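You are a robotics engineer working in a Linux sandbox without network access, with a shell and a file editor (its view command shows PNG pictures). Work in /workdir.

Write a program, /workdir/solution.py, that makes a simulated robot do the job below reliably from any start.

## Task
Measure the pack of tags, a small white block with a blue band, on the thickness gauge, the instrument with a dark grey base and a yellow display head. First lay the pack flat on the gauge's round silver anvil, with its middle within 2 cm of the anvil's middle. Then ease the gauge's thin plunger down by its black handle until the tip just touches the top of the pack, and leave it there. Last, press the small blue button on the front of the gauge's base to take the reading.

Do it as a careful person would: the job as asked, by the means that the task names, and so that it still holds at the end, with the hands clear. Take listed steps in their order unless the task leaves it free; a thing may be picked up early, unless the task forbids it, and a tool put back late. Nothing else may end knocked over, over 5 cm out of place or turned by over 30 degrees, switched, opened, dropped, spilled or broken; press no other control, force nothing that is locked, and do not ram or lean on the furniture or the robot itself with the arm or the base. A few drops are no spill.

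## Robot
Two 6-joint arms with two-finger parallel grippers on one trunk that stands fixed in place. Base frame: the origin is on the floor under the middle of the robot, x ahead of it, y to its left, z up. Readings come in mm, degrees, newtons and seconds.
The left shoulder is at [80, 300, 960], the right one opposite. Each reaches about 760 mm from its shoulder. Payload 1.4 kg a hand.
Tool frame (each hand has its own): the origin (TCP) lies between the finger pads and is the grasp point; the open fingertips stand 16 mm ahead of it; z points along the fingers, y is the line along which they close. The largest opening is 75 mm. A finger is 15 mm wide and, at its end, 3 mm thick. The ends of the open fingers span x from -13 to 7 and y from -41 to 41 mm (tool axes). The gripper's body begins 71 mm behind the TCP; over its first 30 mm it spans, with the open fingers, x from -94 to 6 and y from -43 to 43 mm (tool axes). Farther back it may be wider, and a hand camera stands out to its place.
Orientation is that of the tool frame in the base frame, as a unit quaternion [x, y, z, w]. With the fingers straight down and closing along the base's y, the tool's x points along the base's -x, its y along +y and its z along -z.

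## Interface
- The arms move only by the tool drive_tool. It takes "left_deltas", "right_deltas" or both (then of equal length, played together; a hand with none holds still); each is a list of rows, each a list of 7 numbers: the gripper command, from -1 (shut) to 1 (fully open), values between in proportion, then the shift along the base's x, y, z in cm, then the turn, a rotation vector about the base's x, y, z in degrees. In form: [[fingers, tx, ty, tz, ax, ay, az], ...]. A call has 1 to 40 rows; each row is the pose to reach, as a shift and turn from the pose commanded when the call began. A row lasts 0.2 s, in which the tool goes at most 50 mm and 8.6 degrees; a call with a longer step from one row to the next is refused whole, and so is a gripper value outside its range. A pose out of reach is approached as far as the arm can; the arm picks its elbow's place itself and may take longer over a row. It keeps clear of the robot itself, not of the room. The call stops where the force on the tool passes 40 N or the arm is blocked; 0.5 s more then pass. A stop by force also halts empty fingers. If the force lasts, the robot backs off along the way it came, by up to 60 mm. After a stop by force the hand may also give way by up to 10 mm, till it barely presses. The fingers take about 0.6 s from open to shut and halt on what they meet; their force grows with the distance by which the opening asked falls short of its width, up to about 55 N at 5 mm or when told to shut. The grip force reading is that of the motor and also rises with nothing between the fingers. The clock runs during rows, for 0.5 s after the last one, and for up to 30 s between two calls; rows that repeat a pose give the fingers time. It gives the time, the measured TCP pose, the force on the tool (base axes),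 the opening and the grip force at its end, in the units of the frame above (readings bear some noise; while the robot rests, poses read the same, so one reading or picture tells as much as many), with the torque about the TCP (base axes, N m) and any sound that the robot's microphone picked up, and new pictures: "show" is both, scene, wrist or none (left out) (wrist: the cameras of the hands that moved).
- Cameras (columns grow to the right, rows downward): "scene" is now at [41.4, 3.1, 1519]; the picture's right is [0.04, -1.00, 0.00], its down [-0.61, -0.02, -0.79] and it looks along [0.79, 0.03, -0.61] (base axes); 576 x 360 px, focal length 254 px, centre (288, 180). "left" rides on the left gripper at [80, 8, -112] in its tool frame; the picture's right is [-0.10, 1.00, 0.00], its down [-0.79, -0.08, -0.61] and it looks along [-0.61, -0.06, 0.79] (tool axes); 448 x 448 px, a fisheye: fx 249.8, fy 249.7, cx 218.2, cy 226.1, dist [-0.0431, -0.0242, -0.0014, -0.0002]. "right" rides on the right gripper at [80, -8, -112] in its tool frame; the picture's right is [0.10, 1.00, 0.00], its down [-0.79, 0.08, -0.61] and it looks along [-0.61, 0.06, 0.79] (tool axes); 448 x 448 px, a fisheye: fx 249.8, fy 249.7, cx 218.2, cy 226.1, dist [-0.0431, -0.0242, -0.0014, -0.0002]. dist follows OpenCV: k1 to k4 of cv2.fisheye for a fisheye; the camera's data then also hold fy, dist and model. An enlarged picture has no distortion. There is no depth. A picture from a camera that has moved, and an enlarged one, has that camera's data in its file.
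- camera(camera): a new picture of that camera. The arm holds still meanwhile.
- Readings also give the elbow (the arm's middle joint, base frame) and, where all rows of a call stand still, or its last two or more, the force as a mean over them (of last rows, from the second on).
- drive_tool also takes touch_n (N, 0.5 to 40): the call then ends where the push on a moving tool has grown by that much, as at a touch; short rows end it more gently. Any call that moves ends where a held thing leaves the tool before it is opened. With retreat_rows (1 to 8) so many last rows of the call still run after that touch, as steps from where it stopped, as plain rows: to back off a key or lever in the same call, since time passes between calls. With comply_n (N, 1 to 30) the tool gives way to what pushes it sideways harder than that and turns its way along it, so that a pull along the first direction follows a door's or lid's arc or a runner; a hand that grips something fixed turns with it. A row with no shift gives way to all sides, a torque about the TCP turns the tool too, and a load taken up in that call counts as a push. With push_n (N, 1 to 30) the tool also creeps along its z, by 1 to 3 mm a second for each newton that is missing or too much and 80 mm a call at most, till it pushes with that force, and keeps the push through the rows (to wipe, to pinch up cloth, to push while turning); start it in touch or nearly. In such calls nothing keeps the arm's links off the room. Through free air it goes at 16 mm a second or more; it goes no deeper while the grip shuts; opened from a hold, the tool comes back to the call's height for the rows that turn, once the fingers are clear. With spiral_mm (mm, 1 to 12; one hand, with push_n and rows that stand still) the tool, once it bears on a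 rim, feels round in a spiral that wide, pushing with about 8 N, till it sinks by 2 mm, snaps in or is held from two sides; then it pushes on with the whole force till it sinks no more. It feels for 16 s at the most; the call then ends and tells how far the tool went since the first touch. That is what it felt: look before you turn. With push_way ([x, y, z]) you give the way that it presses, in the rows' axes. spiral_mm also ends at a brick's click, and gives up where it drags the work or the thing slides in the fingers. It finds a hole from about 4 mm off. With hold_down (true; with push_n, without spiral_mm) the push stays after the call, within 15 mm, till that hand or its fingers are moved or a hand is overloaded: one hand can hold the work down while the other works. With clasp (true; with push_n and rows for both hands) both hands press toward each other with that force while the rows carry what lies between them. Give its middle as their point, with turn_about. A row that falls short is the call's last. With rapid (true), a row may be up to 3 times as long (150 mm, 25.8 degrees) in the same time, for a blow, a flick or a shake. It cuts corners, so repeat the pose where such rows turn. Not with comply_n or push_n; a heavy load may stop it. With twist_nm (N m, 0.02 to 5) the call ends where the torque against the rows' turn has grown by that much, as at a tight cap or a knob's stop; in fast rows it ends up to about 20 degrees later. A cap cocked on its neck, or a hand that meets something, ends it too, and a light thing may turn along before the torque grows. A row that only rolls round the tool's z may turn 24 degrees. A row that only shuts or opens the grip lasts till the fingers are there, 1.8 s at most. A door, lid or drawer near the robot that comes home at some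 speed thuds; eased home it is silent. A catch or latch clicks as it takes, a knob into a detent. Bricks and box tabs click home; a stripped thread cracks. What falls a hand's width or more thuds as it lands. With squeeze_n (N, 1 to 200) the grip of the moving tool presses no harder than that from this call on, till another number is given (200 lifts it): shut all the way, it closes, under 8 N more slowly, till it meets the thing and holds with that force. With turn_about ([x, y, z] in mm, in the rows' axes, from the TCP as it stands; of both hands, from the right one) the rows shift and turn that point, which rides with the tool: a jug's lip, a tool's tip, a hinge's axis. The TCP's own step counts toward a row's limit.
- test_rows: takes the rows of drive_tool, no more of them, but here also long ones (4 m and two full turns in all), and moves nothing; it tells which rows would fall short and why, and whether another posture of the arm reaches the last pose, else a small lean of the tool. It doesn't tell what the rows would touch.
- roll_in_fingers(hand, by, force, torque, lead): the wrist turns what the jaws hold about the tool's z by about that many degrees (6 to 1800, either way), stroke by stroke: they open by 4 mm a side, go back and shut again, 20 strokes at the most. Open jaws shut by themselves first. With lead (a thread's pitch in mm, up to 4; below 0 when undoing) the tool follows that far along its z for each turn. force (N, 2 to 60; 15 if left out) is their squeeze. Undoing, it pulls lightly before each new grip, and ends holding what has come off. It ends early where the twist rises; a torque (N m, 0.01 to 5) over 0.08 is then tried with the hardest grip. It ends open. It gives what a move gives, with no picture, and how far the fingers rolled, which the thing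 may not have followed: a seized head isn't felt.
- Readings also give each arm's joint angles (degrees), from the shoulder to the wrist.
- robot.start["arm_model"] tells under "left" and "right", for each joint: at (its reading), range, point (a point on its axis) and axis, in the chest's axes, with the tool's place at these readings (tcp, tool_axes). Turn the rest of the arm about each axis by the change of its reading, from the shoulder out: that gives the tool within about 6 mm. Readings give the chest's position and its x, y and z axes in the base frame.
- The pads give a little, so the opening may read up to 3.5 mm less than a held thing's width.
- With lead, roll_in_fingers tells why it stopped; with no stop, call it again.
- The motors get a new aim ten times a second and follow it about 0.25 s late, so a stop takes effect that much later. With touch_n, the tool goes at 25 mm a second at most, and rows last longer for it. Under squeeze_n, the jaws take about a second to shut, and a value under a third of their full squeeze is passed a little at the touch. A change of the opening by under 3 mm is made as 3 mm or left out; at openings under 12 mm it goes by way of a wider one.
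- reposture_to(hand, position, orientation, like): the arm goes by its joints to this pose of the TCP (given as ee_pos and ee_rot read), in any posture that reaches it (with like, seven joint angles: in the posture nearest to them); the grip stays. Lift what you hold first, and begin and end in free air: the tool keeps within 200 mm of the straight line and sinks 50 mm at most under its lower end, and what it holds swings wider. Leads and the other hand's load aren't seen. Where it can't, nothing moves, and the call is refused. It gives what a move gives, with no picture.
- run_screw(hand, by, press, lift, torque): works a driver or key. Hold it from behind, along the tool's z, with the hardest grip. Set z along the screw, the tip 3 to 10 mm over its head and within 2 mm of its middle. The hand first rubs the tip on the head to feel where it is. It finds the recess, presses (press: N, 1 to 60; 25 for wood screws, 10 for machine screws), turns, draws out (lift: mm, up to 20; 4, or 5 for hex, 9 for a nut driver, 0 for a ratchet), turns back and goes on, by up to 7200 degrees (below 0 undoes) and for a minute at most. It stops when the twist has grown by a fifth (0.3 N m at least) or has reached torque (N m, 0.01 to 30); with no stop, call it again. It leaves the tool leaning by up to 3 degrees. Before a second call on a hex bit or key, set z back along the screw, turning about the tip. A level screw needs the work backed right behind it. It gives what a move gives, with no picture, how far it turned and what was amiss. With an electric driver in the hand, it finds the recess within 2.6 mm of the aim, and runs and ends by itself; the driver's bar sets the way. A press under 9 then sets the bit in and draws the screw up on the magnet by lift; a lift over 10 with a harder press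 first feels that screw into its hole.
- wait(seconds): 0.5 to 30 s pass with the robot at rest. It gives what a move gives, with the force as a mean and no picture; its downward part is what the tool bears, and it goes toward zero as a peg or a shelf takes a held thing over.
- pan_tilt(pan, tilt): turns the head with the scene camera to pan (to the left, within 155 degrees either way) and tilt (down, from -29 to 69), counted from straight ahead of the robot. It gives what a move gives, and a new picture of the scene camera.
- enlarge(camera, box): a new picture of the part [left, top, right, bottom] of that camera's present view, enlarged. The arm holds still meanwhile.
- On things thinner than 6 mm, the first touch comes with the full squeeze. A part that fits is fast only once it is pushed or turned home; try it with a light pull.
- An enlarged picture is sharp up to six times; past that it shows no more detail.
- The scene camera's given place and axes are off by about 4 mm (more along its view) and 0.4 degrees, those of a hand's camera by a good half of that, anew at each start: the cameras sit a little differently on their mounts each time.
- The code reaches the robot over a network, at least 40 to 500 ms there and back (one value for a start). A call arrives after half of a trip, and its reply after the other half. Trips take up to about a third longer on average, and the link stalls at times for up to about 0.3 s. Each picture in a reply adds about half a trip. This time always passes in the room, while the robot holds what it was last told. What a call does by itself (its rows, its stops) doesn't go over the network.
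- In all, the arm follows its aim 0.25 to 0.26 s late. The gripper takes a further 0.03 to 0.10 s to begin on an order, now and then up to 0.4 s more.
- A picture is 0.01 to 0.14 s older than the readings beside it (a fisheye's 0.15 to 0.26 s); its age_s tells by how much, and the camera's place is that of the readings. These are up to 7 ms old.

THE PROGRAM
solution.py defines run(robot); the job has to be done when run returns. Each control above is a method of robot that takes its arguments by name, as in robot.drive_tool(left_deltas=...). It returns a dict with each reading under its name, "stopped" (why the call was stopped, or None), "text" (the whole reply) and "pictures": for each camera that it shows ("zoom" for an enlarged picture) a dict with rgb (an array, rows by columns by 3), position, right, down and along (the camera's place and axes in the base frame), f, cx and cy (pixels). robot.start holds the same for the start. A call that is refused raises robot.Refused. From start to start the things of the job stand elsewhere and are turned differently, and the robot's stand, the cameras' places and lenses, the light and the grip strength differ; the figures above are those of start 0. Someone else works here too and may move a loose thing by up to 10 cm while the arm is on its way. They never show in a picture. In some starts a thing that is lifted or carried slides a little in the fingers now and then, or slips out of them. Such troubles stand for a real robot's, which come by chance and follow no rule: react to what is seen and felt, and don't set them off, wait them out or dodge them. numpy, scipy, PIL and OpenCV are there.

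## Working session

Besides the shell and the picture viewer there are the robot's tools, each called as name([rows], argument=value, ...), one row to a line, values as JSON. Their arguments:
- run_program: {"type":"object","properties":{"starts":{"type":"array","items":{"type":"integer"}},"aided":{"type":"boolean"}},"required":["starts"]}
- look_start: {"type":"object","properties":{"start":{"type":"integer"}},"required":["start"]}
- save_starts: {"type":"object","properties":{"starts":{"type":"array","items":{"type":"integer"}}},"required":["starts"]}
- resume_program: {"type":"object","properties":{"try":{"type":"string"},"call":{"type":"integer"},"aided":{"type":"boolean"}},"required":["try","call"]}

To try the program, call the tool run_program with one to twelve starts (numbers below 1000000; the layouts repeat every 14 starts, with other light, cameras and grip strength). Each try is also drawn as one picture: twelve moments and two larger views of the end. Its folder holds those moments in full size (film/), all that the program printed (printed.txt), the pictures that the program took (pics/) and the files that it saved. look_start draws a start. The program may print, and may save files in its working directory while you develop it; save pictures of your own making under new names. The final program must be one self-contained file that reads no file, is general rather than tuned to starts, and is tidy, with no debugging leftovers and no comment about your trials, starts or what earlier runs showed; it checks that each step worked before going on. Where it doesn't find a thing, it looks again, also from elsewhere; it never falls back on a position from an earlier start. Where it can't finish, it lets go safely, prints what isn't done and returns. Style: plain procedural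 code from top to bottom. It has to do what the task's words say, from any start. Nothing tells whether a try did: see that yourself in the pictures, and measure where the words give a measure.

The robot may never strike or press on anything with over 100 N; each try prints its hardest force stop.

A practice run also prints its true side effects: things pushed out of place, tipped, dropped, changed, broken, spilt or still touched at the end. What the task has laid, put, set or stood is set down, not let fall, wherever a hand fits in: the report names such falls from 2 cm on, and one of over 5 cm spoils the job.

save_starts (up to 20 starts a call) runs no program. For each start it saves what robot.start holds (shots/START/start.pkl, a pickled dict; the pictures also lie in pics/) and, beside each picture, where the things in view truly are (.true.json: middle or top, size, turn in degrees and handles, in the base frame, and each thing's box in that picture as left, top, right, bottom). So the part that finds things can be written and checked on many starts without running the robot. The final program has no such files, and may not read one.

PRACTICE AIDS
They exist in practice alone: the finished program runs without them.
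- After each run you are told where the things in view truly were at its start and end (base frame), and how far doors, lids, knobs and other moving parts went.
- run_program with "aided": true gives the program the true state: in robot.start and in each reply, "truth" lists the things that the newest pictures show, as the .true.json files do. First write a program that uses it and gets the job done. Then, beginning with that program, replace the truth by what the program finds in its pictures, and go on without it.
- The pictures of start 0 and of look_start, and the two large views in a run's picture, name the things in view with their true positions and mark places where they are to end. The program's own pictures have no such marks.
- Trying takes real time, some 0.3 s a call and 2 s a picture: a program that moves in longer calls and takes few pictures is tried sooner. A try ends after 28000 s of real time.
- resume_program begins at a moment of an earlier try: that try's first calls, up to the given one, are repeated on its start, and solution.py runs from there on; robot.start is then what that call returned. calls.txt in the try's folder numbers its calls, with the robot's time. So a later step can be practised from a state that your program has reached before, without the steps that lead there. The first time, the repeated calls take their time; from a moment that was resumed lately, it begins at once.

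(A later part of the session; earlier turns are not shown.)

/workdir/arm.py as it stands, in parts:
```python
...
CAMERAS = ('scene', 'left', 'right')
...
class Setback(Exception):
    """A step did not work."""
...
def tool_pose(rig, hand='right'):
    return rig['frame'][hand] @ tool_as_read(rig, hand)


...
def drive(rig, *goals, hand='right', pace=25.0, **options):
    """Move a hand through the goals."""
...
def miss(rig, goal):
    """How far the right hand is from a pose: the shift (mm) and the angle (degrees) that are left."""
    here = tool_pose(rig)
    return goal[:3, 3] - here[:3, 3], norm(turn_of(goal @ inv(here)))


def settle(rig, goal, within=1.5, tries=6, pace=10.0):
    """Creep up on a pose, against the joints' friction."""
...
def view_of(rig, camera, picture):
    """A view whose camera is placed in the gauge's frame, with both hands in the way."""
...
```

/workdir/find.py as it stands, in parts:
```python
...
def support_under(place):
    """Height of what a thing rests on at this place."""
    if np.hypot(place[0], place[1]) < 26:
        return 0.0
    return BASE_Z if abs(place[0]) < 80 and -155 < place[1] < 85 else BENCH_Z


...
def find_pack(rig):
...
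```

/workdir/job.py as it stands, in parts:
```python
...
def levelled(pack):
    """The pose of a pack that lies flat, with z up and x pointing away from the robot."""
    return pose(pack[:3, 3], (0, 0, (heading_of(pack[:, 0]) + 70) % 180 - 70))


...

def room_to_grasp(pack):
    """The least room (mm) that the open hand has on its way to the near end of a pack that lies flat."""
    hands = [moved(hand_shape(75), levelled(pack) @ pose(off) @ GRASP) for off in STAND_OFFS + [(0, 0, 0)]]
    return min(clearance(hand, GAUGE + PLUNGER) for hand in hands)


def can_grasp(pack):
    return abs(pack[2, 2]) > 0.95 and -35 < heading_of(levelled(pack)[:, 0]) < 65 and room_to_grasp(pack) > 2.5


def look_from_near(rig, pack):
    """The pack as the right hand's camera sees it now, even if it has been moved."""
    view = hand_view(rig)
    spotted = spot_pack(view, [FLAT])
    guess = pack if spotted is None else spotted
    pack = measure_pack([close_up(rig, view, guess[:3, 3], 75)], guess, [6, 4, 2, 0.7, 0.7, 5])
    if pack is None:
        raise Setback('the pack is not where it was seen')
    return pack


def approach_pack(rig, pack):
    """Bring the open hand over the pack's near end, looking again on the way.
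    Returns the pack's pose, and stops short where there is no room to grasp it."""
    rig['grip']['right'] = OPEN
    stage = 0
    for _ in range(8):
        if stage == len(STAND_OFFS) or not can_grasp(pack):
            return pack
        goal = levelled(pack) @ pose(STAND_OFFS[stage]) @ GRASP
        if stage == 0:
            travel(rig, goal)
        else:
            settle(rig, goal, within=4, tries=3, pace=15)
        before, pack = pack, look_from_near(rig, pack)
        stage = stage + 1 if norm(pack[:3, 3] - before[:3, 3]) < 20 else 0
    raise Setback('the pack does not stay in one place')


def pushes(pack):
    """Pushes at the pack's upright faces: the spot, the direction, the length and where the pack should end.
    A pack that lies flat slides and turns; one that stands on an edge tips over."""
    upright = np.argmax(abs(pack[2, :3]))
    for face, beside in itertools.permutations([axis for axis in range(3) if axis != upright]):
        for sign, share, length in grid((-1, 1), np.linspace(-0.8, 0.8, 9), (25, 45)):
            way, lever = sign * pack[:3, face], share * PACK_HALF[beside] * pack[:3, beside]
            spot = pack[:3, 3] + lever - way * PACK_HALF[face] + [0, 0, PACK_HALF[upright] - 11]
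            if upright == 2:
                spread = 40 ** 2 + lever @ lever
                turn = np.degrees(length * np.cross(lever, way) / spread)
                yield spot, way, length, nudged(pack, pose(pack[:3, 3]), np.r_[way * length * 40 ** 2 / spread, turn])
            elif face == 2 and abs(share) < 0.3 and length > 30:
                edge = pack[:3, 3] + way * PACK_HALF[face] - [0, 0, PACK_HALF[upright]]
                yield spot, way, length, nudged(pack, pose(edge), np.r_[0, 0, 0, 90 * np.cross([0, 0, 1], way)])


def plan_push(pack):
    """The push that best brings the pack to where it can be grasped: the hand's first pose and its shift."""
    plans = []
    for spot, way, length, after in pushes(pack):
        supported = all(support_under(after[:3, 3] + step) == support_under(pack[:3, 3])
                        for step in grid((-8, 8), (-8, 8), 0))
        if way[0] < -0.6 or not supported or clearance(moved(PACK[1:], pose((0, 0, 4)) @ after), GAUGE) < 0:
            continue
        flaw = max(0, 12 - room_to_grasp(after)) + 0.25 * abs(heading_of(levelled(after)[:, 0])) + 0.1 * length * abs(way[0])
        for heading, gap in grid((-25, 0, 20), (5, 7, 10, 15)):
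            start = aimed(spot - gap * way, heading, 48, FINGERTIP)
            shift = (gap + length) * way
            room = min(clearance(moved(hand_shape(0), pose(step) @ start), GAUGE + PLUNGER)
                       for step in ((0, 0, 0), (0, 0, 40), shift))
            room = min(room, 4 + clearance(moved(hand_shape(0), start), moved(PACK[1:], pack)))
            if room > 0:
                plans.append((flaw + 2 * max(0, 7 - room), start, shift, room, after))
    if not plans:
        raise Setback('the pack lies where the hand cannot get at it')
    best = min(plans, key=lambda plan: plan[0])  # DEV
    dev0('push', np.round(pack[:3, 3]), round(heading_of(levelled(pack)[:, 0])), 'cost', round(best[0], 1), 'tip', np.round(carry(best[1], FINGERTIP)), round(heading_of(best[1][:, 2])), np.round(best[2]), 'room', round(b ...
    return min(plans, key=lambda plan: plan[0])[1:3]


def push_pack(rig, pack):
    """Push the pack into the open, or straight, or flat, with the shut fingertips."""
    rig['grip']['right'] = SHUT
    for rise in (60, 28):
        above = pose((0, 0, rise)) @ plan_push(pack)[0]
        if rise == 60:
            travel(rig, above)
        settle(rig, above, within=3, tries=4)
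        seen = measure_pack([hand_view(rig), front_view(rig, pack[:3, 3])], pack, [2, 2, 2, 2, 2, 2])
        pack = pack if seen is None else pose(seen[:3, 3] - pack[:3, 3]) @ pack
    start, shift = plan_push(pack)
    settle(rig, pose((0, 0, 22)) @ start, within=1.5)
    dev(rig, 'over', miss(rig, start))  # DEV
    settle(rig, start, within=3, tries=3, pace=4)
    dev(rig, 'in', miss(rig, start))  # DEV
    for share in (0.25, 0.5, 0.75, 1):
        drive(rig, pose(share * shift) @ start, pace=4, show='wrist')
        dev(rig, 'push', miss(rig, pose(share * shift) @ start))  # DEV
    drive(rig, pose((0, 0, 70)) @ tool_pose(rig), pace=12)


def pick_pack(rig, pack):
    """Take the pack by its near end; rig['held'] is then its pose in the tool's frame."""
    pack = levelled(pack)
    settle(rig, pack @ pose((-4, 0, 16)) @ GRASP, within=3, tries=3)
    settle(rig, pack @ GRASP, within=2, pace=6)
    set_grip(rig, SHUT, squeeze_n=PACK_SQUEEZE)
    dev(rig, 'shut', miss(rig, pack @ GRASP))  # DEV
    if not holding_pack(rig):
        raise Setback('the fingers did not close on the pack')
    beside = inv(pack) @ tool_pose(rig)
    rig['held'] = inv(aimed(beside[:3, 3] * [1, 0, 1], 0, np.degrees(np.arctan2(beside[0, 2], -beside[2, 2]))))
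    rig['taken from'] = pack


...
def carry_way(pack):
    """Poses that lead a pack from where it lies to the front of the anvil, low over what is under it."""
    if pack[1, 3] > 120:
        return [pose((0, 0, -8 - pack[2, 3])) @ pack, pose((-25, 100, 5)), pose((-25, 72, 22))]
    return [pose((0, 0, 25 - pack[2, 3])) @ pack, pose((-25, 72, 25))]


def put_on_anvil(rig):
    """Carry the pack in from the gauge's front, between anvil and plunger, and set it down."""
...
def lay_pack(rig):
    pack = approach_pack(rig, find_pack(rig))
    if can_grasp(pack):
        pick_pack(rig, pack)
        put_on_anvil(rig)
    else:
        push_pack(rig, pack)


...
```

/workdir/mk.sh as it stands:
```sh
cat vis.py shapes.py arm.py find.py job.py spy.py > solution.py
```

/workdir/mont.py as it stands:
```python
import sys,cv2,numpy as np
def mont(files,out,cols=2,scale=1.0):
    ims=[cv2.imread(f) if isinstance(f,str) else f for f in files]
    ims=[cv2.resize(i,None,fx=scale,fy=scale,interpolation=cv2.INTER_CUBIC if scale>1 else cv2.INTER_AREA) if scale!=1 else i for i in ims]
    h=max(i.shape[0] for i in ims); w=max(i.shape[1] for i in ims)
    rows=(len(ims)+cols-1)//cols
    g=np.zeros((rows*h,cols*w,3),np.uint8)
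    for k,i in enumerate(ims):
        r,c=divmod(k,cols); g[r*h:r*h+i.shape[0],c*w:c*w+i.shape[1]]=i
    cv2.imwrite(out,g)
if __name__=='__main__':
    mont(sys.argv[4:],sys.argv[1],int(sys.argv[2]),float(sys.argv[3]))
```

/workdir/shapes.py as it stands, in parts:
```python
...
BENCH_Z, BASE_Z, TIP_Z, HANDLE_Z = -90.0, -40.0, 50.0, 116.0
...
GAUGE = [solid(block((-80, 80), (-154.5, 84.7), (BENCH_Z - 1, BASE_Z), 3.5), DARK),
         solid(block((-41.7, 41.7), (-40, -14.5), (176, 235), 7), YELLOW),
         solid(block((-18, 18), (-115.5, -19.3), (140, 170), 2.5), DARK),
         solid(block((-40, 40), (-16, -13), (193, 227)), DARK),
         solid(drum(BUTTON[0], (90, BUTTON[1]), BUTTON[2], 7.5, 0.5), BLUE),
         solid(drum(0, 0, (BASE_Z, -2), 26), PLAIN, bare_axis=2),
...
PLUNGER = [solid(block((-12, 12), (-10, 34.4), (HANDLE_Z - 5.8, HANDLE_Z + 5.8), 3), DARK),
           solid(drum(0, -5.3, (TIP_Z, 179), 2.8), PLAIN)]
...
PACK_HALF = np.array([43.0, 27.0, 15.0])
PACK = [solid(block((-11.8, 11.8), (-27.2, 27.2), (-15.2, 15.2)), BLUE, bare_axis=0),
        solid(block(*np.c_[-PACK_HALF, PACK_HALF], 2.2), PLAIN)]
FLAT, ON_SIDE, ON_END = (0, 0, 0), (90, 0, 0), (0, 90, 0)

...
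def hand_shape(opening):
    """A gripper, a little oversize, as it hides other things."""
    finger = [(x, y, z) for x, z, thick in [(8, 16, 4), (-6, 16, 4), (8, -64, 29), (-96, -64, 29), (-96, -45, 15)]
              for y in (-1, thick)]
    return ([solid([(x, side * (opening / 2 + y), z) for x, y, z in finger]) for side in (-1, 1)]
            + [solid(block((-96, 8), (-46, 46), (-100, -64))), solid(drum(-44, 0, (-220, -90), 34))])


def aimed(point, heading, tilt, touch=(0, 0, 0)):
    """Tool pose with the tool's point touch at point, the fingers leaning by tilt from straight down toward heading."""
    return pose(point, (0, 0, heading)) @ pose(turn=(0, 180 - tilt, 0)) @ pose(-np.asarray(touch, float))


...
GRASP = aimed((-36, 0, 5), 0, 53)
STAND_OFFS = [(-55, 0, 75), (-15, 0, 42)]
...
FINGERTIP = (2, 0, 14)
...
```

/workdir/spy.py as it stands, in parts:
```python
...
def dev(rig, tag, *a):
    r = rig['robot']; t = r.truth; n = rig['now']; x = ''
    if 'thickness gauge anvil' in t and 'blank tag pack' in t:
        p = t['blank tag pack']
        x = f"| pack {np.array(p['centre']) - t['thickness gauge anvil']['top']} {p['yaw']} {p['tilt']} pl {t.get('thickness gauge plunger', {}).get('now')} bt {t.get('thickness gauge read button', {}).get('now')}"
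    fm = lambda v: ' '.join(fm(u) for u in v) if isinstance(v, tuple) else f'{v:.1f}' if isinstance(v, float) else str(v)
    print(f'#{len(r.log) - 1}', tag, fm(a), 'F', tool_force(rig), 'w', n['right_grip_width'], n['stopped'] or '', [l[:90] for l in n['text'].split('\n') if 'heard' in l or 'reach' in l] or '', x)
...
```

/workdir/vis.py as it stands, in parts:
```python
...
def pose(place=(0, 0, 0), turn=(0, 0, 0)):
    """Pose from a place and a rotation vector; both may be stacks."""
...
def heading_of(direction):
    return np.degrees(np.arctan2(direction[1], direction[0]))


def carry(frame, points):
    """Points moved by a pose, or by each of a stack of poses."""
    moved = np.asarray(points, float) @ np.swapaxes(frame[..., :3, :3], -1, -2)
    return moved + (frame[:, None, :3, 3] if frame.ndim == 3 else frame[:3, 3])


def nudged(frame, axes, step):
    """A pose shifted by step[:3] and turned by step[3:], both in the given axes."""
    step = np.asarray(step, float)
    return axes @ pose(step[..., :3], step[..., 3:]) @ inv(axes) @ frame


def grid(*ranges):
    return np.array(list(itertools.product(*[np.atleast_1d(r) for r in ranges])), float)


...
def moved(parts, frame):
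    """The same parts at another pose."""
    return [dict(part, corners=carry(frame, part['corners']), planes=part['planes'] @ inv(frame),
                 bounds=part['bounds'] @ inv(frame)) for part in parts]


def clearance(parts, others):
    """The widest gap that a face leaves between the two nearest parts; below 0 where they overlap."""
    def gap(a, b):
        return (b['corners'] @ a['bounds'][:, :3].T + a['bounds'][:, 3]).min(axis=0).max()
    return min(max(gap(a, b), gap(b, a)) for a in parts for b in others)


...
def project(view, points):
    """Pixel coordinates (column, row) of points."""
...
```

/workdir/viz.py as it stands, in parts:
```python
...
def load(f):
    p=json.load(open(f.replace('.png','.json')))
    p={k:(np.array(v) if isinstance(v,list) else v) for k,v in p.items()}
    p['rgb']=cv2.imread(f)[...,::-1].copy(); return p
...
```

```bash
cd /workdir; cat spy.py; echo ------; cat hack.py; echo -----; cat replay.py; echo -----; cat t4.py; echo ----; cat rv.py
```

```text
import pickle as _pickle, traceback as _tb
class _Spy:
    def __init__(s, r): s._r = r; s.start = r.start; s.Refused = r.Refused; s.log = [('start', {}, r.start)]; s.truth = {}; s._t(r.start)
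    def _t(s, r):
        for t in r.get('truth') or []: s.truth[t['name']] = t
    def __getattr__(s, n):
        def f(**k):
            r = getattr(s._r, n)(**k); s.log.append((n, k, r)); s._t(r); return r
        return f
np.set_printoptions(precision=1, suppress=True, linewidth=220)
def dev0(*a): print('  ', *a)
def dev(rig, tag, *a):
    r = rig['robot']; t = r.truth; n = rig['now']; x = ''
    if 'thickness gauge anvil' in t and 'blank tag pack' in t:
        p = t['blank tag pack']
        x = f"| pack {np.array(p['centre']) - t['thickness gauge anvil']['top']} {p['yaw']} {p['tilt']} pl {t.get('thickness gauge plunger', {}).get('now')} bt {t.get('thickness gauge read button', {}).get('now')}"
    fm = lambda v: ' '.join(fm(u) for u in v) if isinstance(v, tuple) else f'{v:.1f}' if isinstance(v, float) else str(v)
    print(f'#{len(r.log) - 1}', tag, fm(a), 'F', tool_force(rig), 'w', n['right_grip_width'], n['stopped'] or '', [l[:90] for l in n['text'].split('\n') if 'heard' in l or 'reach' in l] or '', x)
_run = run
def run(robot):
    import contextlib
    s = _Spy(robot)
    try:
        with open('dev.txt', 'w') as f, contextlib.redirect_stdout(f): _run(s)
    finally: print(*[l for l in open('dev.txt') if l.startswith(('Not', 'Try', 'Stop'))]); _pickle.dump(s.log, open('log.pkl', 'wb'))
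------

_ap, _n = approach_pack, [0]
def lay_pack(rig):
    pack = _ap(rig, find_pack(rig)); _n[0] += 1
    if _n[0] == 1:
        CLEAR_SPOT[:2] = (-10, 128); slide_pack(rig, pack); CLEAR_SPOT[:2] = (-50, 195)
    elif can_grasp(pack): pick_pack(rig, pack); put_on_anvil(rig)
    else: slide_pack(rig, pack)
-----
# replays a run's log through the present sources; collects overlays of the fits
import pickle,glob,sys,time
from mont import mont
for f in ('vis','shapes','arm','find','job'): exec(open(f+'.py').read())
exec(open('spy.py').read().split('_run = run')[0])
def draw(view,parts,frame,txt=None,s=1.0,crop=None):
    im=np.ascontiguousarray(view['rgb'][...,::-1]); o=np.zeros(2)
    if crop is not None and frame is not None:
        c=project(view,frame[:3,3]); h=max(20,int(view['f']*crop/norm(frame[:3,3]-view['camera'][:3,3])))
        o=np.maximum(np.rint(c-h),0).astype(int); im=im[o[1]:o[1]+2*h,o[0]:o[0]+2*h]; s=448/(2*h)
    else: s=448/im.shape[1]
    im=cv2.resize(im,None,fx=s,fy=s,interpolation=cv2.INTER_CUBIC)
    if frame is not None:
        pts,n,t,_=outline(view,parts,frame,4); px=project(view,carry(frame,pts))
        if len(px):
            off,st=find_edges(view,px,n,t,1.5)
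            for p,f_,q in zip(px,off,st):
                cv2.circle(im,tuple(np.rint(((p-o+.5)*s-.5)*16).astype(int)),16,(0,255,0) if abs(f_)<1.2 and q>.4 else (0,0,255),-1,cv2.LINE_AA,4)
    if view['source']!='scene': im=np.ascontiguousarray(im[::-1,::-1])
    if txt: cv2.putText(im,txt,(4,16),0,.55,(255,0,255),2)
    return im
class End(Exception): pass
class Mock:
    Refused=End
    def __init__(s,L): s.L=L; s.i=0; s.start=L[0][2]
    def __getattr__(s,n):
        def f(**k):
            j=s.i+1
            while j<len(s.L) and s.L[j][0]!=n and s.L[j][0]=='drive_tool': j+=1
            if j>=len(s.L): raise End()
            if s.L[j][0]!=n:
                if n=='drive_tool': return [l for l in s.L[:j] if 'right_ee_pos' in l[2]][-1][2]
                raise End(f'{j} {n} {s.L[j][0]}')
            s.i=j; return s.L[j][2]
        return f
CALLS=[]
def hook(name):
    fn=globals()[name]
    def g(*a,**k):
        r=fn(*a,**k); CALLS.append((name,SP._r.i,a,r)); return r
    globals()[name]=g
for n_ in ('spot_pack','measure_pack','register','plunger_travel'): hook(n_)
def replay(d):
    global SP
    L=pickle.load(open(glob.glob('runs/'+d+'*')[0]+'/log.pkl','rb')); SP=_Spy(Mock(L)); CALLS.clear()
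    try: run(SP)
    except End as e: print('end',e)
    return L
-----
exec(open('replay.py').read())
for p,yaw,rest in [((-12,131,-75),0,FLAT),((-30,128,-75),0,FLAT),((-45,130,-75),2,FLAT),((-55,125,-75),0,FLAT),((-65,125,-75),0,FLAT),((20,125,-75),0,FLAT),((20,118,-75),0,FLAT),((40,135,-75),0,FLAT),((0,142,-75),0,FLAT),
   ((-40,180,-75),-50,FLAT),((-40,180,-75),90,FLAT),((-40,160,-75),40,FLAT),((-20,140,-63),0,ON_SIDE),((-20,104,-63),0,ON_SIDE),((-20,150,-47),0,ON_END),((-20,70,-25),0,FLAT),((-10,56,-25),0,FLAT),((-20,60,-13),0,ON_SIDE),((-20,60,3),0,ON_END),((-6,0,15),0,FLAT),((10,15,15),0,FLAT)]:
    P=pose(p,(0,0,yaw))@pose(turn=rest); t=time.time()
    print(p,yaw,rest,can_grasp(P),round(room_to_grasp(P),1),end=' ')
    if can_grasp(P): print(); continue
    try: plan_push(P)
    except Setback as e: print(e)
print(time.time()-t)
----
# montage of a run's pictures: python3 rv.py rundir cols scale first last
import sys,glob
from mont import *
d,cols,sc=sys.argv[1],int(sys.argv[2]),float(sys.argv[3]); F=sorted(glob.glob(glob.glob('runs/'+d+'*')[0]+'/pics/*.png'))
sel=eval('F['+sys.argv[4]+']') if ':' in sys.argv[4] else [F[int(i)] for i in sys.argv[4].split(',')]
ims=[]
for f in sel:
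    im=cv2.imread(f); 
    if im.shape[1]!=448: im=cv2.resize(im,(448,round(im.shape[0]*448/im.shape[1])),interpolation=cv2.INTER_AREA)
    if 'scene' not in f and 'R' in sys.argv[5:]: im=np.ascontiguousarray(im[::-1,::-1])
    cv2.putText(im,f.split('/')[-1][:-4],(4,16),0,.55,(255,0,255),2); ims.append(im)
mont(ims,'m.png',cols,sc); print(len(F))
```

```bash
cd /workdir; sed -i 's/plunger_travel/plunger_drop/' replay.py; python3 t4.py; cat kin.py; ls runs
```

```text
(-12, 131, -75) 0 (0, 0, 0) False -11.7    push [-12. 131. -75.] 0 cost 22.1 tip [-70. 153. -71.] -25 [40.  0.  0.] room 8.8 after [  7. 131. -75.] -15
(-30, 128, -75) 0 (0, 0, 0) False -10.3    push [-30. 128. -75.] 0 cost 22.4 tip [-88. 150. -71.] -25 [60.  0.  0.] room 8.8 after [  5. 128. -75.] -27
(-45, 130, -75) 2 (0, 0, 0) False -6.3    push [-45. 130. -75.] 2 cost 14.0 tip [-104.  150.  -71.] -25 [40.  1.  0.] room 8.5 after [-26. 131. -75.] -13
(-55, 125, -75) 0 (0, 0, 0) False -5.5    push [-55. 125. -75.] 0 cost 14.9 tip [-89.  91. -71.] 0 [ 0. 32.  0.] room 1.8 after [-55. 139. -75.] -18
(-65, 125, -75) 0 (0, 0, 0) True 3.0 
(20, 125, -75) 0 (0, 0, 0) False -25.1    push [ 20. 125. -75.] 0 cost 21.7 tip [-38. 141. -71.] 0 [40.  0.  0.] room 11.5 after [ 41. 125. -75.] -12
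(20, 118, -75) 0 (0, 0, 0) False -31.8    push [ 20. 118. -75.] 0 cost 28.9 tip [-38. 129. -71.] 0 [60.  0.  0.] room 11.5 after [ 62. 118. -75.] -16
(40, 135, -75) 0 (0, 0, 0) False -16.2    push [ 40. 135. -75.] 0 cost 11.5 tip [-18. 146. -71.] 0 [60.  0.  0.] room 11.5 after [ 82. 135. -75.] -16
(0, 142, -75) 0 (0, 0, 0) False -5.5    push [  0. 142. -75.] 0 cost 11.1 tip [-58. 164. -71.] -25 [40.  0.  0.] room 8.8 after [ 19. 142. -75.] -15
(-40, 180, -75) -50 (0, 0, 0) False 72.4    push [-40. 180. -75.] -50 cost 8.0 tip [-50. 127. -71.] -25 [46. 39.  0.] room 10.9 after [-20. 197. -75.] -18
(-40, 180, -75) 90 (0, 0, 0) False -14.0    push [-40. 180. -75.] 90 cost 15.8 tip [-62. 122. -71.] -25 [ 0. 60.  0.] room 7.5 after [-40. 215. -75.] 63
(-40, 160, -75) 40 (0, 0, 0) False -20.6    push [-40. 160. -75.] 40 cost 6.7 tip [-98. 139. -71.] -25 [46. 39.  0.] room 8.9 after [-13. 182. -75.] 13
(-20, 140, -63) 0 (90, 0, 0) False -0.5    push [-20. 140. -63.] 0 cost 0.0 tip [-20. 110. -47.] 20 [-0. 60. -0.] room 7.6 after [-20. 182. -75.] 0
(-20, 104, -63) 0 (90, 0, 0) False -33.4 the pack lies where the hand cannot get at it
(-20, 150, -47) 0 (0, 90, 0) False 11.9    push [-20. 150. -47.] 0 cost 17.7 tip [-50. 145. -15.] 0 [60.  0.  0.] room 11.5 after [ 38. 150. -75.] 0
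(-20, 70, -25) 0 (0, 0, 0) True 4.0 
(-10, 56, -25) 0 (0, 0, 0) False 2.5    push [-10.  56. -25.] 0 cost 12.4 tip [-44.  14. -21.] 0 [ 0. 40.  0.] room 9.5 after [-10.  70. -25.] -18
(-20, 60, -13) 0 (90, 0, 0) False 13.1 the pack lies where the hand cannot get at it
(-20, 60, 3) 0 (0, 90, 0) False 14.0    push [-20.  60.   3.] 0 cost 41.5 tip [-50.  65.  35.] -25 [60.  0.  0.] room 4.7 after [ 38.  60. -25.] 0
(-6, 0, 15) 0 (0, 0, 0) True 8.5 
(10, 15, 15) 0 (0, 0, 0) False -1.2 the pack lies where the hand cannot get at it
1.4200427532196045
import pickle,numpy as np
from scipy.spatial.transform import Rotation as Rot
from scipy.optimize import least_squares
from lib0 import trot
AM=pickle.load(open('shots/0/start.pkl','rb'))['arm_model']
def fk(hand,q,pts=False):
    m=AM[hand]; R=np.eye(3); t=np.zeros(3); J=[]
    for i in range(7):
        a=np.array(m['axis'][i]); p=np.array(m['point'][i])
        J.append(R@p+t+[0,0,960])
        if not a.any(): continue
        Ri=Rot.from_rotvec(a/np.linalg.norm(a)*(q[i]-m['at'][i]),degrees=True).as_matrix()
        t=t+R@(p-Ri@p); R=R@Ri
    P=R@np.array(m['tcp'])+t+[0,0,960]; M=R@np.array(m['tool_axes']).T
    return (P,Rot.from_matrix(M),np.array(J)) if pts else (P,Rot.from_matrix(M))
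def ik(hand,P,R,q0=None):
    m=AM[hand]; idx=[0,1,3,4,5,6]; rg=np.array(m['range'])[idx]
    def full(x):
        q=np.zeros(7); q[idx]=x; return q
    def res(x):
        p,r=fk(hand,full(x)); return np.r_[p-P,3*(r*R.inv()).as_rotvec(degrees=True)]
    s=least_squares(res,np.array(m['at'] if q0 is None else q0)[idx],bounds=(rg[:,0],rg[:,1]))
    return np.round(s.x),round(float(np.linalg.norm(s.fun)),1)
if __name__=='__main__':
    for a in ([620,-175],[620,-275],[670,-225],[670,-175],[670,-275]):
        a=np.array(a+[950.]); print('anvil',a)
        print(' place',ik('right',a+[-33,0,20],trot(0,50)))
        print(' handle',ik('right',a+[-10,22,140],trot(0,50)))
        for yaw in (0,-20,-35,-45,-60): print(' button',yaw,ik('right',a+[-45,105,-48],trot(yaw,45)))
        for dy,dx in ((450,-80),(450,-120),(450,-160),(550,-120),(550,-160),(550,-200),(380,-60),(380,-120)):
            c=a+[dx,dy,70]; yaw=np.degrees(np.arctan2(-dy,-dx))+6
            R=trot(yaw,55); P=c-R.apply([80,8,-112])
            print(' L',dx,dy,np.round(P),round(yaw),ik('left',P,R))
    for p in ([460,-21],[580,-18],[530,42],[530,142],[680,50],[680,140],[500,-131]):
        print('pick',p,ik('right',np.array(p+[882.]),trot(0,50)),ik('right',np.array(p+[882.])+[-60,0,80],trot(0,45)))
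002_start7
003_start7
004_start0
004_start2
004_start3
004_start4
004_start6
004_start9
006_start6
007_start6
008_start6
009_start6
010_start0
010_start1
010_start2
010_start3
010_start4
010_start5
010_start7
010_start8
011_start4
012_start12
```

```bash
cd /workdir; cat > t5.py <<'E'
exec(open('replay.py').read())
L=pickle.load(open(glob.glob('runs/012*')[0]+'/log.pkl','rb'))
pic=[l for l in L if l[0]=='camera' and l[1]['camera']=='right'][0][2]['pictures']['right']
now=[l for l in L if 'right_ee_pos' in l[2]][0][2]
rig=dict(now=now,frame={c:np.eye(4) for c in CAMERAS},mount={c:np.eye(4) for c in CAMERAS})
v=view_of(rig,'right',pic); T=tool_pose(rig)
im=cv2.resize(np.ascontiguousarray(v['rgb'][...,::-1]),None,fx=2,fy=2,interpolation=cv2.INTER_CUBIC)
for part in hand_shape(75)[:2]:
    for a,b,i,j in part['edges']:
        pts=carry(T,np.linspace(part['corners'][a],part['corners'][b],30)); px=project(v,pts)*2+.5
        cv2.polylines(im,[px.astype(np.int32)],False,(0,255,0),1)
cv2.imwrite('m.png',im)
E
python3 t5.py
```

```text
(no output)
```

View /workdir/m.png

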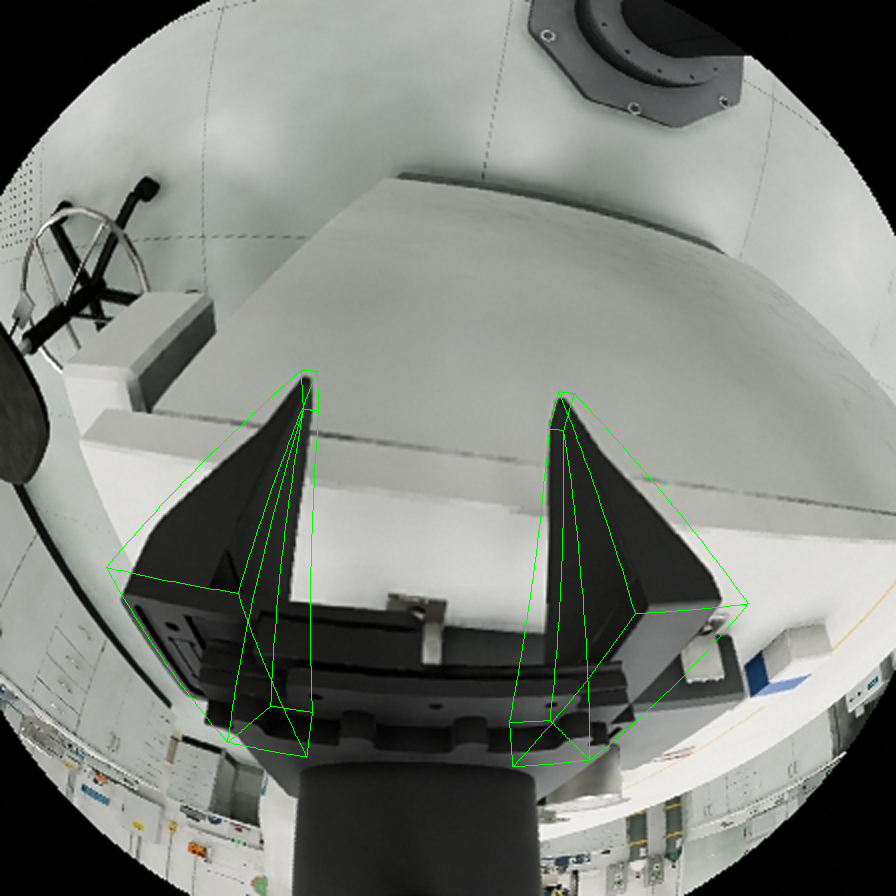

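```bash
cd /workdir; python3 - <<'E'
s=open('job.py').read()
old=s[s.index("def can_grasp(pack):"):s.index("def look_from_near")]
new='''def plan_grasp(pack):
    """Where the pack will lie once the fingers have shut on it, or None where it cannot be grasped.
    Close to the gauge the hand comes in a little askew, and the pack turns with the closing fingers."""
    if abs(pack[2, 2]) < 0.95:
        return None
    pack, end = levelled(pack), GRASP[:3, 3]
    plans = []
    for aside, skew in grid((0, 2, 4), np.arange(-20, 21, 5)):
        taken = pack @ pose(end + [0, aside, 0], (0, 0, skew)) @ pose(-end)
        room = min(room_to_grasp(taken), clearance(moved(hand_shape(75), taken @ GRASP), moved(PACK[1:], pack)),
                   4 + clearance(moved(PACK[1:], pose((0, 0, 5)) @ taken), GAUGE))
        if room > 2 and -35 < heading_of(taken[:, 0]) < 65:
            plans.append((min(room, 7) - 0.05 * abs(skew) - 0.1 * aside, taken, room, aside, skew))
    if plans: dev0('grasp', np.round(max(plans, key=lambda plan: plan[0])[2:], 1))  # DEV
    return max(plans, key=lambda plan: plan[0], default=(0, None))[1]


'''
s=s.replace(old,new)
s=s.replace('''        if stage == len(STAND_OFFS) or not can_grasp(pack):
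            return pack
        goal = levelled(pack) @ pose(STAND_OFFS[stage]) @ GRASP
''','''        taken = plan_grasp(pack)
        if stage == len(STAND_OFFS) or taken is None:
            return pack, taken
        goal = taken @ pose(STAND_OFFS[stage]) @ GRASP
''')
s=s.replace("Returns the pack's pose, and stops short where there is no room to grasp it.","Returns the pack's pose and the planned grasp; stops short where there is none.")
s=s.replace('''    pack = approach_pack(rig, find_pack(rig))
    if can_grasp(pack):
        pick_pack(rig, pack)
        put_on_anvil(rig)
    else:
        push_pack(rig, pack)
''','''    pack, taken = approach_pack(rig, find_pack(rig))
    if taken is None:
        push_pack(rig, pack)
    else:
        pick_pack(rig, taken)
        put_on_anvil(rig)
''')
s=s.replace('''    pack = levelled(pack)
    settle(rig, pack @ pose((-4, 0, 16))''','''    settle(rig, pack @ pose((-4, 0, 16))''')
s=s.replace("    if pack[1, 3] > 120:\n","    if pack[2, 3] < BASE_Z:\n")
open('job.py','w').write(s)
E
cat > t4.py <<'E'
exec(open('replay.py').read())
import io,contextlib
dev0_=dev0
R=[]
def dev0(*a): R.append(a)
for y in (150,140,135,131,128,125,122,119,116):
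    row=[]
    for x in (-80,-65,-50,-35,-20,-5,10,25,40,60):
        R.clear(); t=time.time(); g=plan_grasp(pose((x,y,-75)))
        row.append('      -      ' if g is None else '%4.1f %1d %4d  '%tuple(R[0][1]))
    print(y,*row)
print(time.time()-t)
E
python3 t4.py
```

```text
150  9.5 0    0    9.5 0    0    9.5 0    0    9.5 0    0    6.9 0    0    7.1 2  -10    6.3 2  -10    5.3 2  -10    5.1 4  -10    7.1 2  -10  
140  9.5 0    0    9.5 0    0    7.5 2    0    6.7 2  -10    3.8 4  -15         -             -             -             -        4.9 4  -15  
135  9.5 0    0    8.4 0    0    5.0 4    0    3.8 4  -10    2.0 4  -15         -             -             -             -        3.4 4  -15  
131  9.5 0    0    6.9 2    0    2.6 4  -10         -             -             -             -             -             -             -      
128  9.0 0    0    5.5 4    0         -             -             -             -             -             -             -             -      
125  7.5 2    0    3.8 4    0         -             -             -             -             -             -             -             -      
122  7.5 0    5    3.0 0    0         -             -             -             -             -             -             -             -      
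119  5.9 0    5    3.0 4    0         -             -             -             -             -             -             -             -      
116  5.2 0   10         -             -             -             -             -             -             -             -             -      
0.31315112113952637
```

```bash
cd /workdir; python3 - <<'E'
s=open('job.py').read()
old=s[s.index("def pushes(pack):"):s.index("def push_pack")]
new='''def pushes(pack):
    """Pushes at the pack's upright faces: the spot, the face's inward normal, the spot's shift and where
    the pack should end. A pack that lies flat slides on an arc; one that stands on an edge tips over."""
    upright = np.argmax(abs(pack[2, :3]))
    for face, beside in itertools.permutations([axis for axis in range(3) if axis != upright]):
        for sign, share, length in grid((-1, 1), np.linspace(-0.75, 0.75, 7), (15, 25, 35, 45)):
            way, lever = sign * pack[:3, face], share * PACK_HALF[beside] * pack[:3, beside]
            spot = pack[:3, 3] + lever - way * PACK_HALF[face] + [0, 0, PACK_HALF[upright] - 11]
            if upright == 2:
                step = np.r_[way * DRAG_RADIUS ** 2, np.degrees(np.cross(lever, way))] / (DRAG_RADIUS ** 2 + lever @ lever)
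                after = np.linalg.matrix_power(nudged(np.eye(4), pose(pack[:3, 3]), step * length / 8), 8) @ pack
                after[1, 3] += np.clip(-pack_room(after), 0, 15)
                yield spot, way, carry(after @ inv(pack), spot) - spot, after
            elif face == 2 and abs(share) < 0.3 and length == 45:
                edge = pack[:3, 3] + way * PACK_HALF[face] - [0, 0, PACK_HALF[upright]]
                yield spot, way, length * way, nudged(pack, pose(edge), np.r_[0, 0, 0, 90 * np.cross([0, 0, 1], way)])


def plan_push(pack):
    """The push that best brings the pack to where it can be grasped: the hand's first pose and its way on."""
    plans = []
    for spot, way, shift, after in pushes(pack):
        supported = all(support_under(after[:3, 3] + step) == support_under(pack[:3, 3])
                        for step in grid((-8, 8), (-8, 8), 0))
        if way[0] < -0.6 or not supported or pack_room(after) < -1:
            continue
        facing = heading_of(levelled(after)[:, 0])
        flaw = 1.5 * max(0, 12 - room_to_grasp(after)) + max(0, abs(facing - 5) - 35) + 0.1 * abs(facing) + 0.1 * abs(shift[0])
        for heading, gap in grid((-25, 0, 20), (5, 7, 10, 15)):
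            start = aimed(spot - gap * way, heading, 48, FINGERTIP)
            steps = [gap * way + share * shift for share in (0, 0.33, 0.67, 1)]
            room = min(clearance(moved(hand_shape(0), pose(step) @ start), GAUGE + PLUNGER)
                       for step in ((0, 0, 0), (0, 0, 40), steps[-1]))
            room = min(room, 4 + clearance(moved(hand_shape(0), start), moved(PACK[1:], pack)))
            if room > 0:
                plans.append((flaw + 2 * max(0, 7 - room), start, steps, room, after))
    if not plans:
        raise Setback('the pack lies where the hand cannot get at it')
    best = min(plans, key=lambda plan: plan[0])  # DEV
    dev0('push', np.round(pack[:3, 3]), round(heading_of(levelled(pack)[:, 0])), 'cost', round(best[0], 1), 'tip', np.round(carry(best[1], FINGERTIP)), round(heading_of(best[1][:, 2])), np.round(best[2][0]), np.round(best[2][-1]), 'room', round(best[3], 1), 'after', np.round(best[4][:3, 3]), round(heading_of(levelled(best[4])[:, 0])), round(room_to_grasp(best[4]), 1))  # DEV
    return min(plans, key=lambda plan: plan[0])[1:3]


'''
s=s.replace(old,new)
s=s.replace('''def room_to_grasp(pack):''','''def pack_room(pack):
    """The room (mm) between a pack and the gauge, leaving out what it rests on."""
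    return clearance(moved(PACK[1:], pose((0, 0, 5)) @ pack), GAUGE)


def room_to_grasp(pack):''')
s=s.replace('''        room = min(room_to_grasp(taken), clearance(moved(hand_shape(75), taken @ GRASP), moved(PACK[1:], pack)),
                   4 + clearance(moved(PACK[1:], pose((0, 0, 5)) @ taken), GAUGE))
''','''        room = min(room_to_grasp(taken), 4 + pack_room(taken),
                   clearance(moved(hand_shape(75), taken @ GRASP), moved(PACK[1:], pack)))
''')
s=s.replace("    start, shift = plan_push(pack)\n","    start, steps = plan_push(pack)\n")
s=s.replace('''    for share in (0.25, 0.5, 0.75, 1):
        drive(rig, pose(share * shift) @ start, pace=4, show='wrist')
        dev(rig, 'push', miss(rig, pose(share * shift) @ start))  # DEV
''','''    for step in steps:
        drive(rig, pose(step) @ start, pace=4, show='wrist')
        dev(rig, 'push', miss(rig, pose(step) @ start))  # DEV
''')
open('job.py','w').write(s)
s=open('shapes.py').read()
s=s.replace("FLAT, ON_SIDE","DRAG_RADIUS = 30.0\nFLAT, ON_SIDE",1)
open('shapes.py','w').write(s)
E
cat > t4.py <<'E'
exec(open('replay.py').read())
for p,yaw,rest in [((-12,131,-75),0,FLAT),((-30,128,-75),0,FLAT),((-45,130,-75),2,FLAT),((-50,125,-75),0,FLAT),((20,125,-75),0,FLAT),((20,118,-75),0,FLAT),((40,135,-75),0,FLAT),((0,140,-75),0,FLAT),((10,135,-75),10,FLAT),
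   ((-40,180,-75),-60,FLAT),((-40,180,-75),90,FLAT),((-40,160,-75),40,FLAT),((-20,140,-63),0,ON_SIDE),((-20,104,-63),0,ON_SIDE),((-20,150,-47),0,ON_END),((-20,70,-25),0,FLAT),((-10,56,-25),0,FLAT),((-20,60,-13),0,ON_SIDE),((-20,60,3),0,ON_END),((-6,0,15),0,FLAT),((10,15,15),0,FLAT)]:
    P=pose(p,(0,0,yaw))@pose(turn=rest); t=time.time()
    print(p,yaw,rest,end=' ')
    if plan_grasp(P) is not None: continue
    try: plan_push(P)
    except Setback as e: print(e)
    print('     t',round(time.time()-t,1))
E
python3 t4.py
```

```text
(-12, 131, -75) 0 (0, 0, 0)    push [-12. 131. -75.] 0 cost 8.3 tip [ 20. 173. -71.] -25 [  0. -15.   0.] [  5. -38.   0.] room 10.5 after [-16. 130. -75.] -33 11.3
     t 9.7
(-30, 128, -75) 0 (0, 0, 0)    push [-30. 128. -75.] 0 cost 14.0 tip [  2. 170. -71.] -25 [  0. -15.  -0.] [  6. -32.  -0.] room 10.5 after [-32. 126. -75.] -24 4.7
     t 10.1
(-45, 130, -75) 2 (0, 0, 0)    push [-45. 130. -75.] 2 cost 4.8 tip [-14. 173. -71.] -25 [  1. -15.  -0.] [  8. -30.  -0.] room 10.1 after [-47. 130. -75.] -22 10.8
     t 10.1
(-50, 125, -75) 0 (0, 0, 0)    push [-50. 125. -75.] 0 cost 8.1 tip [-108.  145.  -71.] -25 [15.  0.  0.] [55. 23.  0.] room 8.2 after [-27. 129. -75.] -31 13.3
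     t 8.3
(20, 125, -75) 0 (0, 0, 0)    push [ 20. 125. -75.] 0 cost 19.0 tip [-38. 145. -71.] -25 [15.  0.  0.] [67. 29.  0.] room 8.2 after [ 49. 131. -75.] -40 22.5
     t 9.0
(20, 118, -75) 0 (0, 0, 0)    push [ 20. 118. -75.] 0 cost 30.9 tip [-38. 132. -71.] 0 [15.  0.  0.] [42. 17.  0.] room 11.5 after [ 41. 123. -75.] -18 -5.7
     t 8.5
(40, 135, -75) 0 (0, 0, 0)    push [ 40. 135. -75.] 0 cost 10.3 tip [ 72. 177. -71.] -25 [  0. -15.   0.] [  5. -42.   0.] room 10.5 after [ 36. 130. -75.] -33 10.0
     t 11.0
(0, 140, -75) 0 (0, 0, 0)    push [  0. 140. -75.] 0 cost 8.5 tip [-58. 160. -71.] -25 [15.  0.  0.] [55. 14.  0.] room 8.2 after [ 23. 134. -75.] -31 11.7
     t 10.6
(10, 135, -75) 10 (0, 0, 0)    push [ 10. 135. -75.] 10 cost 16.6 tip [ 34. 182. -71.] -25 [  3. -15.  -0.] [ 14. -47.  -0.] room 8.3 after [  7. 130. -75.] -33 5.8
     t 10.5
(-40, 180, -75) -60 (0, 0, 0)    push [-40. 180. -75.] -60 cost 3.4 tip [-87. 220. -71.] 0 [  8. -13.   0.] [ 22. -65.   0.] room 7.3 after [-18. 160. -75.] -20 28.1
     t 11.7
(-40, 180, -75) 90 (0, 0, 0)    push [-40. 180. -75.] 90 cost 18.3 tip [-60. 122. -71.] 0 [ 0. 15.  0.] [-14.  67.   0.] room 11.1 after [-31. 209. -75.] 50 10.8
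     t 11.2
(-40, 160, -75) 40 (0, 0, 0)    push [-40. 160. -75.] 40 cost 3.1 tip [-97. 138. -71.] -25 [11. 10.  0.] [33. 46.  0.] room 8.9 after [-19. 171. -75.] 9 15.0
     t 7.6
(-20, 140, -63) 0 (90, 0, 0)    push [-20. 140. -63.] 0 cost 0.0 tip [-20. 110. -47.] 20 [-0. 15. -0.] [-0. 60. -0.] room 7.6 after [-20. 182. -75.] 0 37.5
     t 0.4
(-20, 104, -63) 0 (90, 0, 0) the pack lies where the hand cannot get at it
     t 0.4
(-20, 150, -47) 0 (0, 90, 0)    push [-20. 150. -47.] 0 cost 24.3 tip [-50. 143. -15.] 0 [15.  0.  0.] [60.  0.  0.] room 11.5 after [ 38. 150. -75.] 0 -1.2
     t 0.4
(-20, 70, -25) 0 (0, 0, 0)    grasp [4. 0. 0.]
(-10, 56, -25) 0 (0, 0, 0)    grasp [4. 4. 0.]
(-20, 60, -13) 0 (90, 0, 0) the pack lies where the hand cannot get at it
     t 0.0
(-20, 60, 3) 0 (0, 90, 0)    push [-20.  60.   3.] 0 cost 56.1 tip [-45.  67.  35.] 0 [10.  0.  0.] [55.  0.  0.] room 5.5 after [ 38.  60. -25.] 0 -20.5
     t 0.4
(-6, 0, 15) 0 (0, 0, 0)    grasp [8.5 0.  0. ]
(10, 15, 15) 0 (0, 0, 0)    grasp [  5.3   4.  -15. ]
```

```bash
cd /workdir; python3 - <<'E'
s=open('job.py').read()
s=s.replace('''                after[1, 3] += np.clip(-pack_room(after), 0, 15)
''','''                if way[0] > 0.9:
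                    after[1, 3] += np.clip(-pack_room(after), 0, 20)
''')
s=s.replace('''A pack that lies flat slides on an arc; one that stands on an edge tips over."""''','''A pack that lies flat slides on an arc, and along the gauge's front where it
    meets it; one that stands on an edge tips over."""''')
open('job.py','w').write(s)
E
python3 t4.py | grep -v '   t '
```

```text
(-12, 131, -75) 0 (0, 0, 0)    push [-12. 131. -75.] 0 cost 15.3 tip [-70. 144. -71.] 0 [15.  0.  0.] [65. 19. -0.] room 11.5 after [ 24. 129. -75.] -32 8.7
(-30, 128, -75) 0 (0, 0, 0)    push [-30. 128. -75.] 0 cost 18.6 tip [-88. 148. -71.] -25 [15.  0.  0.] [55. 20.  0.] room 8.2 after [ -7. 129. -75.] -31 5.0
(-45, 130, -75) 2 (0, 0, 0)    push [-45. 130. -75.] 2 cost 10.2 tip [-104.  148.  -71.] -25 [15.  1.  0.] [54. 18.  0.] room 7.8 after [-22. 128. -75.] -29 9.7
(-50, 125, -75) 0 (0, 0, 0)    push [-50. 125. -75.] 0 cost 8.1 tip [-108.  145.  -71.] -25 [15.  0.  0.] [55. 23.  0.] room 8.2 after [-27. 129. -75.] -31 13.3
(20, 125, -75) 0 (0, 0, 0)    push [ 20. 125. -75.] 0 cost 19.0 tip [-38. 145. -71.] -25 [15.  0.  0.] [67. 29.  0.] room 8.2 after [ 49. 132. -75.] -40 23.2
(20, 118, -75) 0 (0, 0, 0)    push [ 20. 118. -75.] 0 cost 21.0 tip [-38. 138. -71.] -25 [15.  0.  0.] [55. 30.  0.] room 8.2 after [ 43. 129. -75.] -31 3.4
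(40, 135, -75) 0 (0, 0, 0)    push [ 40. 135. -75.] 0 cost 15.0 tip [-18. 142. -71.] 0 [15.  0.  0.] [51.  7. -0.] room 11.5 after [ 73. 131. -75.] -14 5.3
(0, 140, -75) 0 (0, 0, 0)    push [  0. 140. -75.] 0 cost 8.5 tip [-58. 160. -71.] -25 [15.  0.  0.] [55. 14.  0.] room 8.2 after [ 23. 134. -75.] -31 11.7
(10, 135, -75) 10 (0, 0, 0)    push [ 10. 135. -75.] 10 cost 20.5 tip [-51. 145. -71.] 0 [15.  3.  0.] [63. 25.  0.] room 10.5 after [ 40. 131. -75.] -30 3.6
(-40, 180, -75) -60 (0, 0, 0)    push [-40. 180. -75.] -60 cost 3.4 tip [-87. 220. -71.] 0 [  8. -13.   0.] [ 22. -65.   0.] room 7.3 after [-18. 160. -75.] -20 28.1
(-40, 180, -75) 90 (0, 0, 0)    push [-40. 180. -75.] 90 cost 18.3 tip [-60. 122. -71.] 0 [ 0. 15.  0.] [-14.  67.   0.] room 11.1 after [-31. 209. -75.] 50 10.8
(-40, 160, -75) 40 (0, 0, 0)    push [-40. 160. -75.] 40 cost 3.1 tip [-97. 138. -71.] -25 [11. 10.  0.] [33. 46.  0.] room 8.9 after [-19. 171. -75.] 9 15.0
(-20, 140, -63) 0 (90, 0, 0)    push [-20. 140. -63.] 0 cost 0.0 tip [-20. 110. -47.] 20 [-0. 15. -0.] [-0. 60. -0.] room 7.6 after [-20. 182. -75.] 0 37.5
(-20, 104, -63) 0 (90, 0, 0) the pack lies where the hand cannot get at it
(-20, 150, -47) 0 (0, 90, 0)    push [-20. 150. -47.] 0 cost 24.3 tip [-50. 143. -15.] 0 [15.  0.  0.] [60.  0.  0.] room 11.5 after [ 38. 150. -75.] 0 -1.2
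(-20, 70, -25) 0 (0, 0, 0)    grasp [4. 0. 0.]
(-10, 56, -25) 0 (0, 0, 0)    grasp [4. 4. 0.]
(-20, 60, -13) 0 (90, 0, 0) the pack lies where the hand cannot get at it
(-20, 60, 3) 0 (0, 90, 0)    push [-20.  60.   3.] 0 cost 56.1 tip [-45.  67.  35.] 0 [10.  0.  0.] [55.  0.  0.] room 5.5 after [ 38.  60. -25.] 0 -20.5
(-6, 0, 15) 0 (0, 0, 0)    grasp [8.5 0.  0. ]
(10, 15, 15) 0 (0, 0, 0)    grasp [  5.3   4.  -15. ]
```

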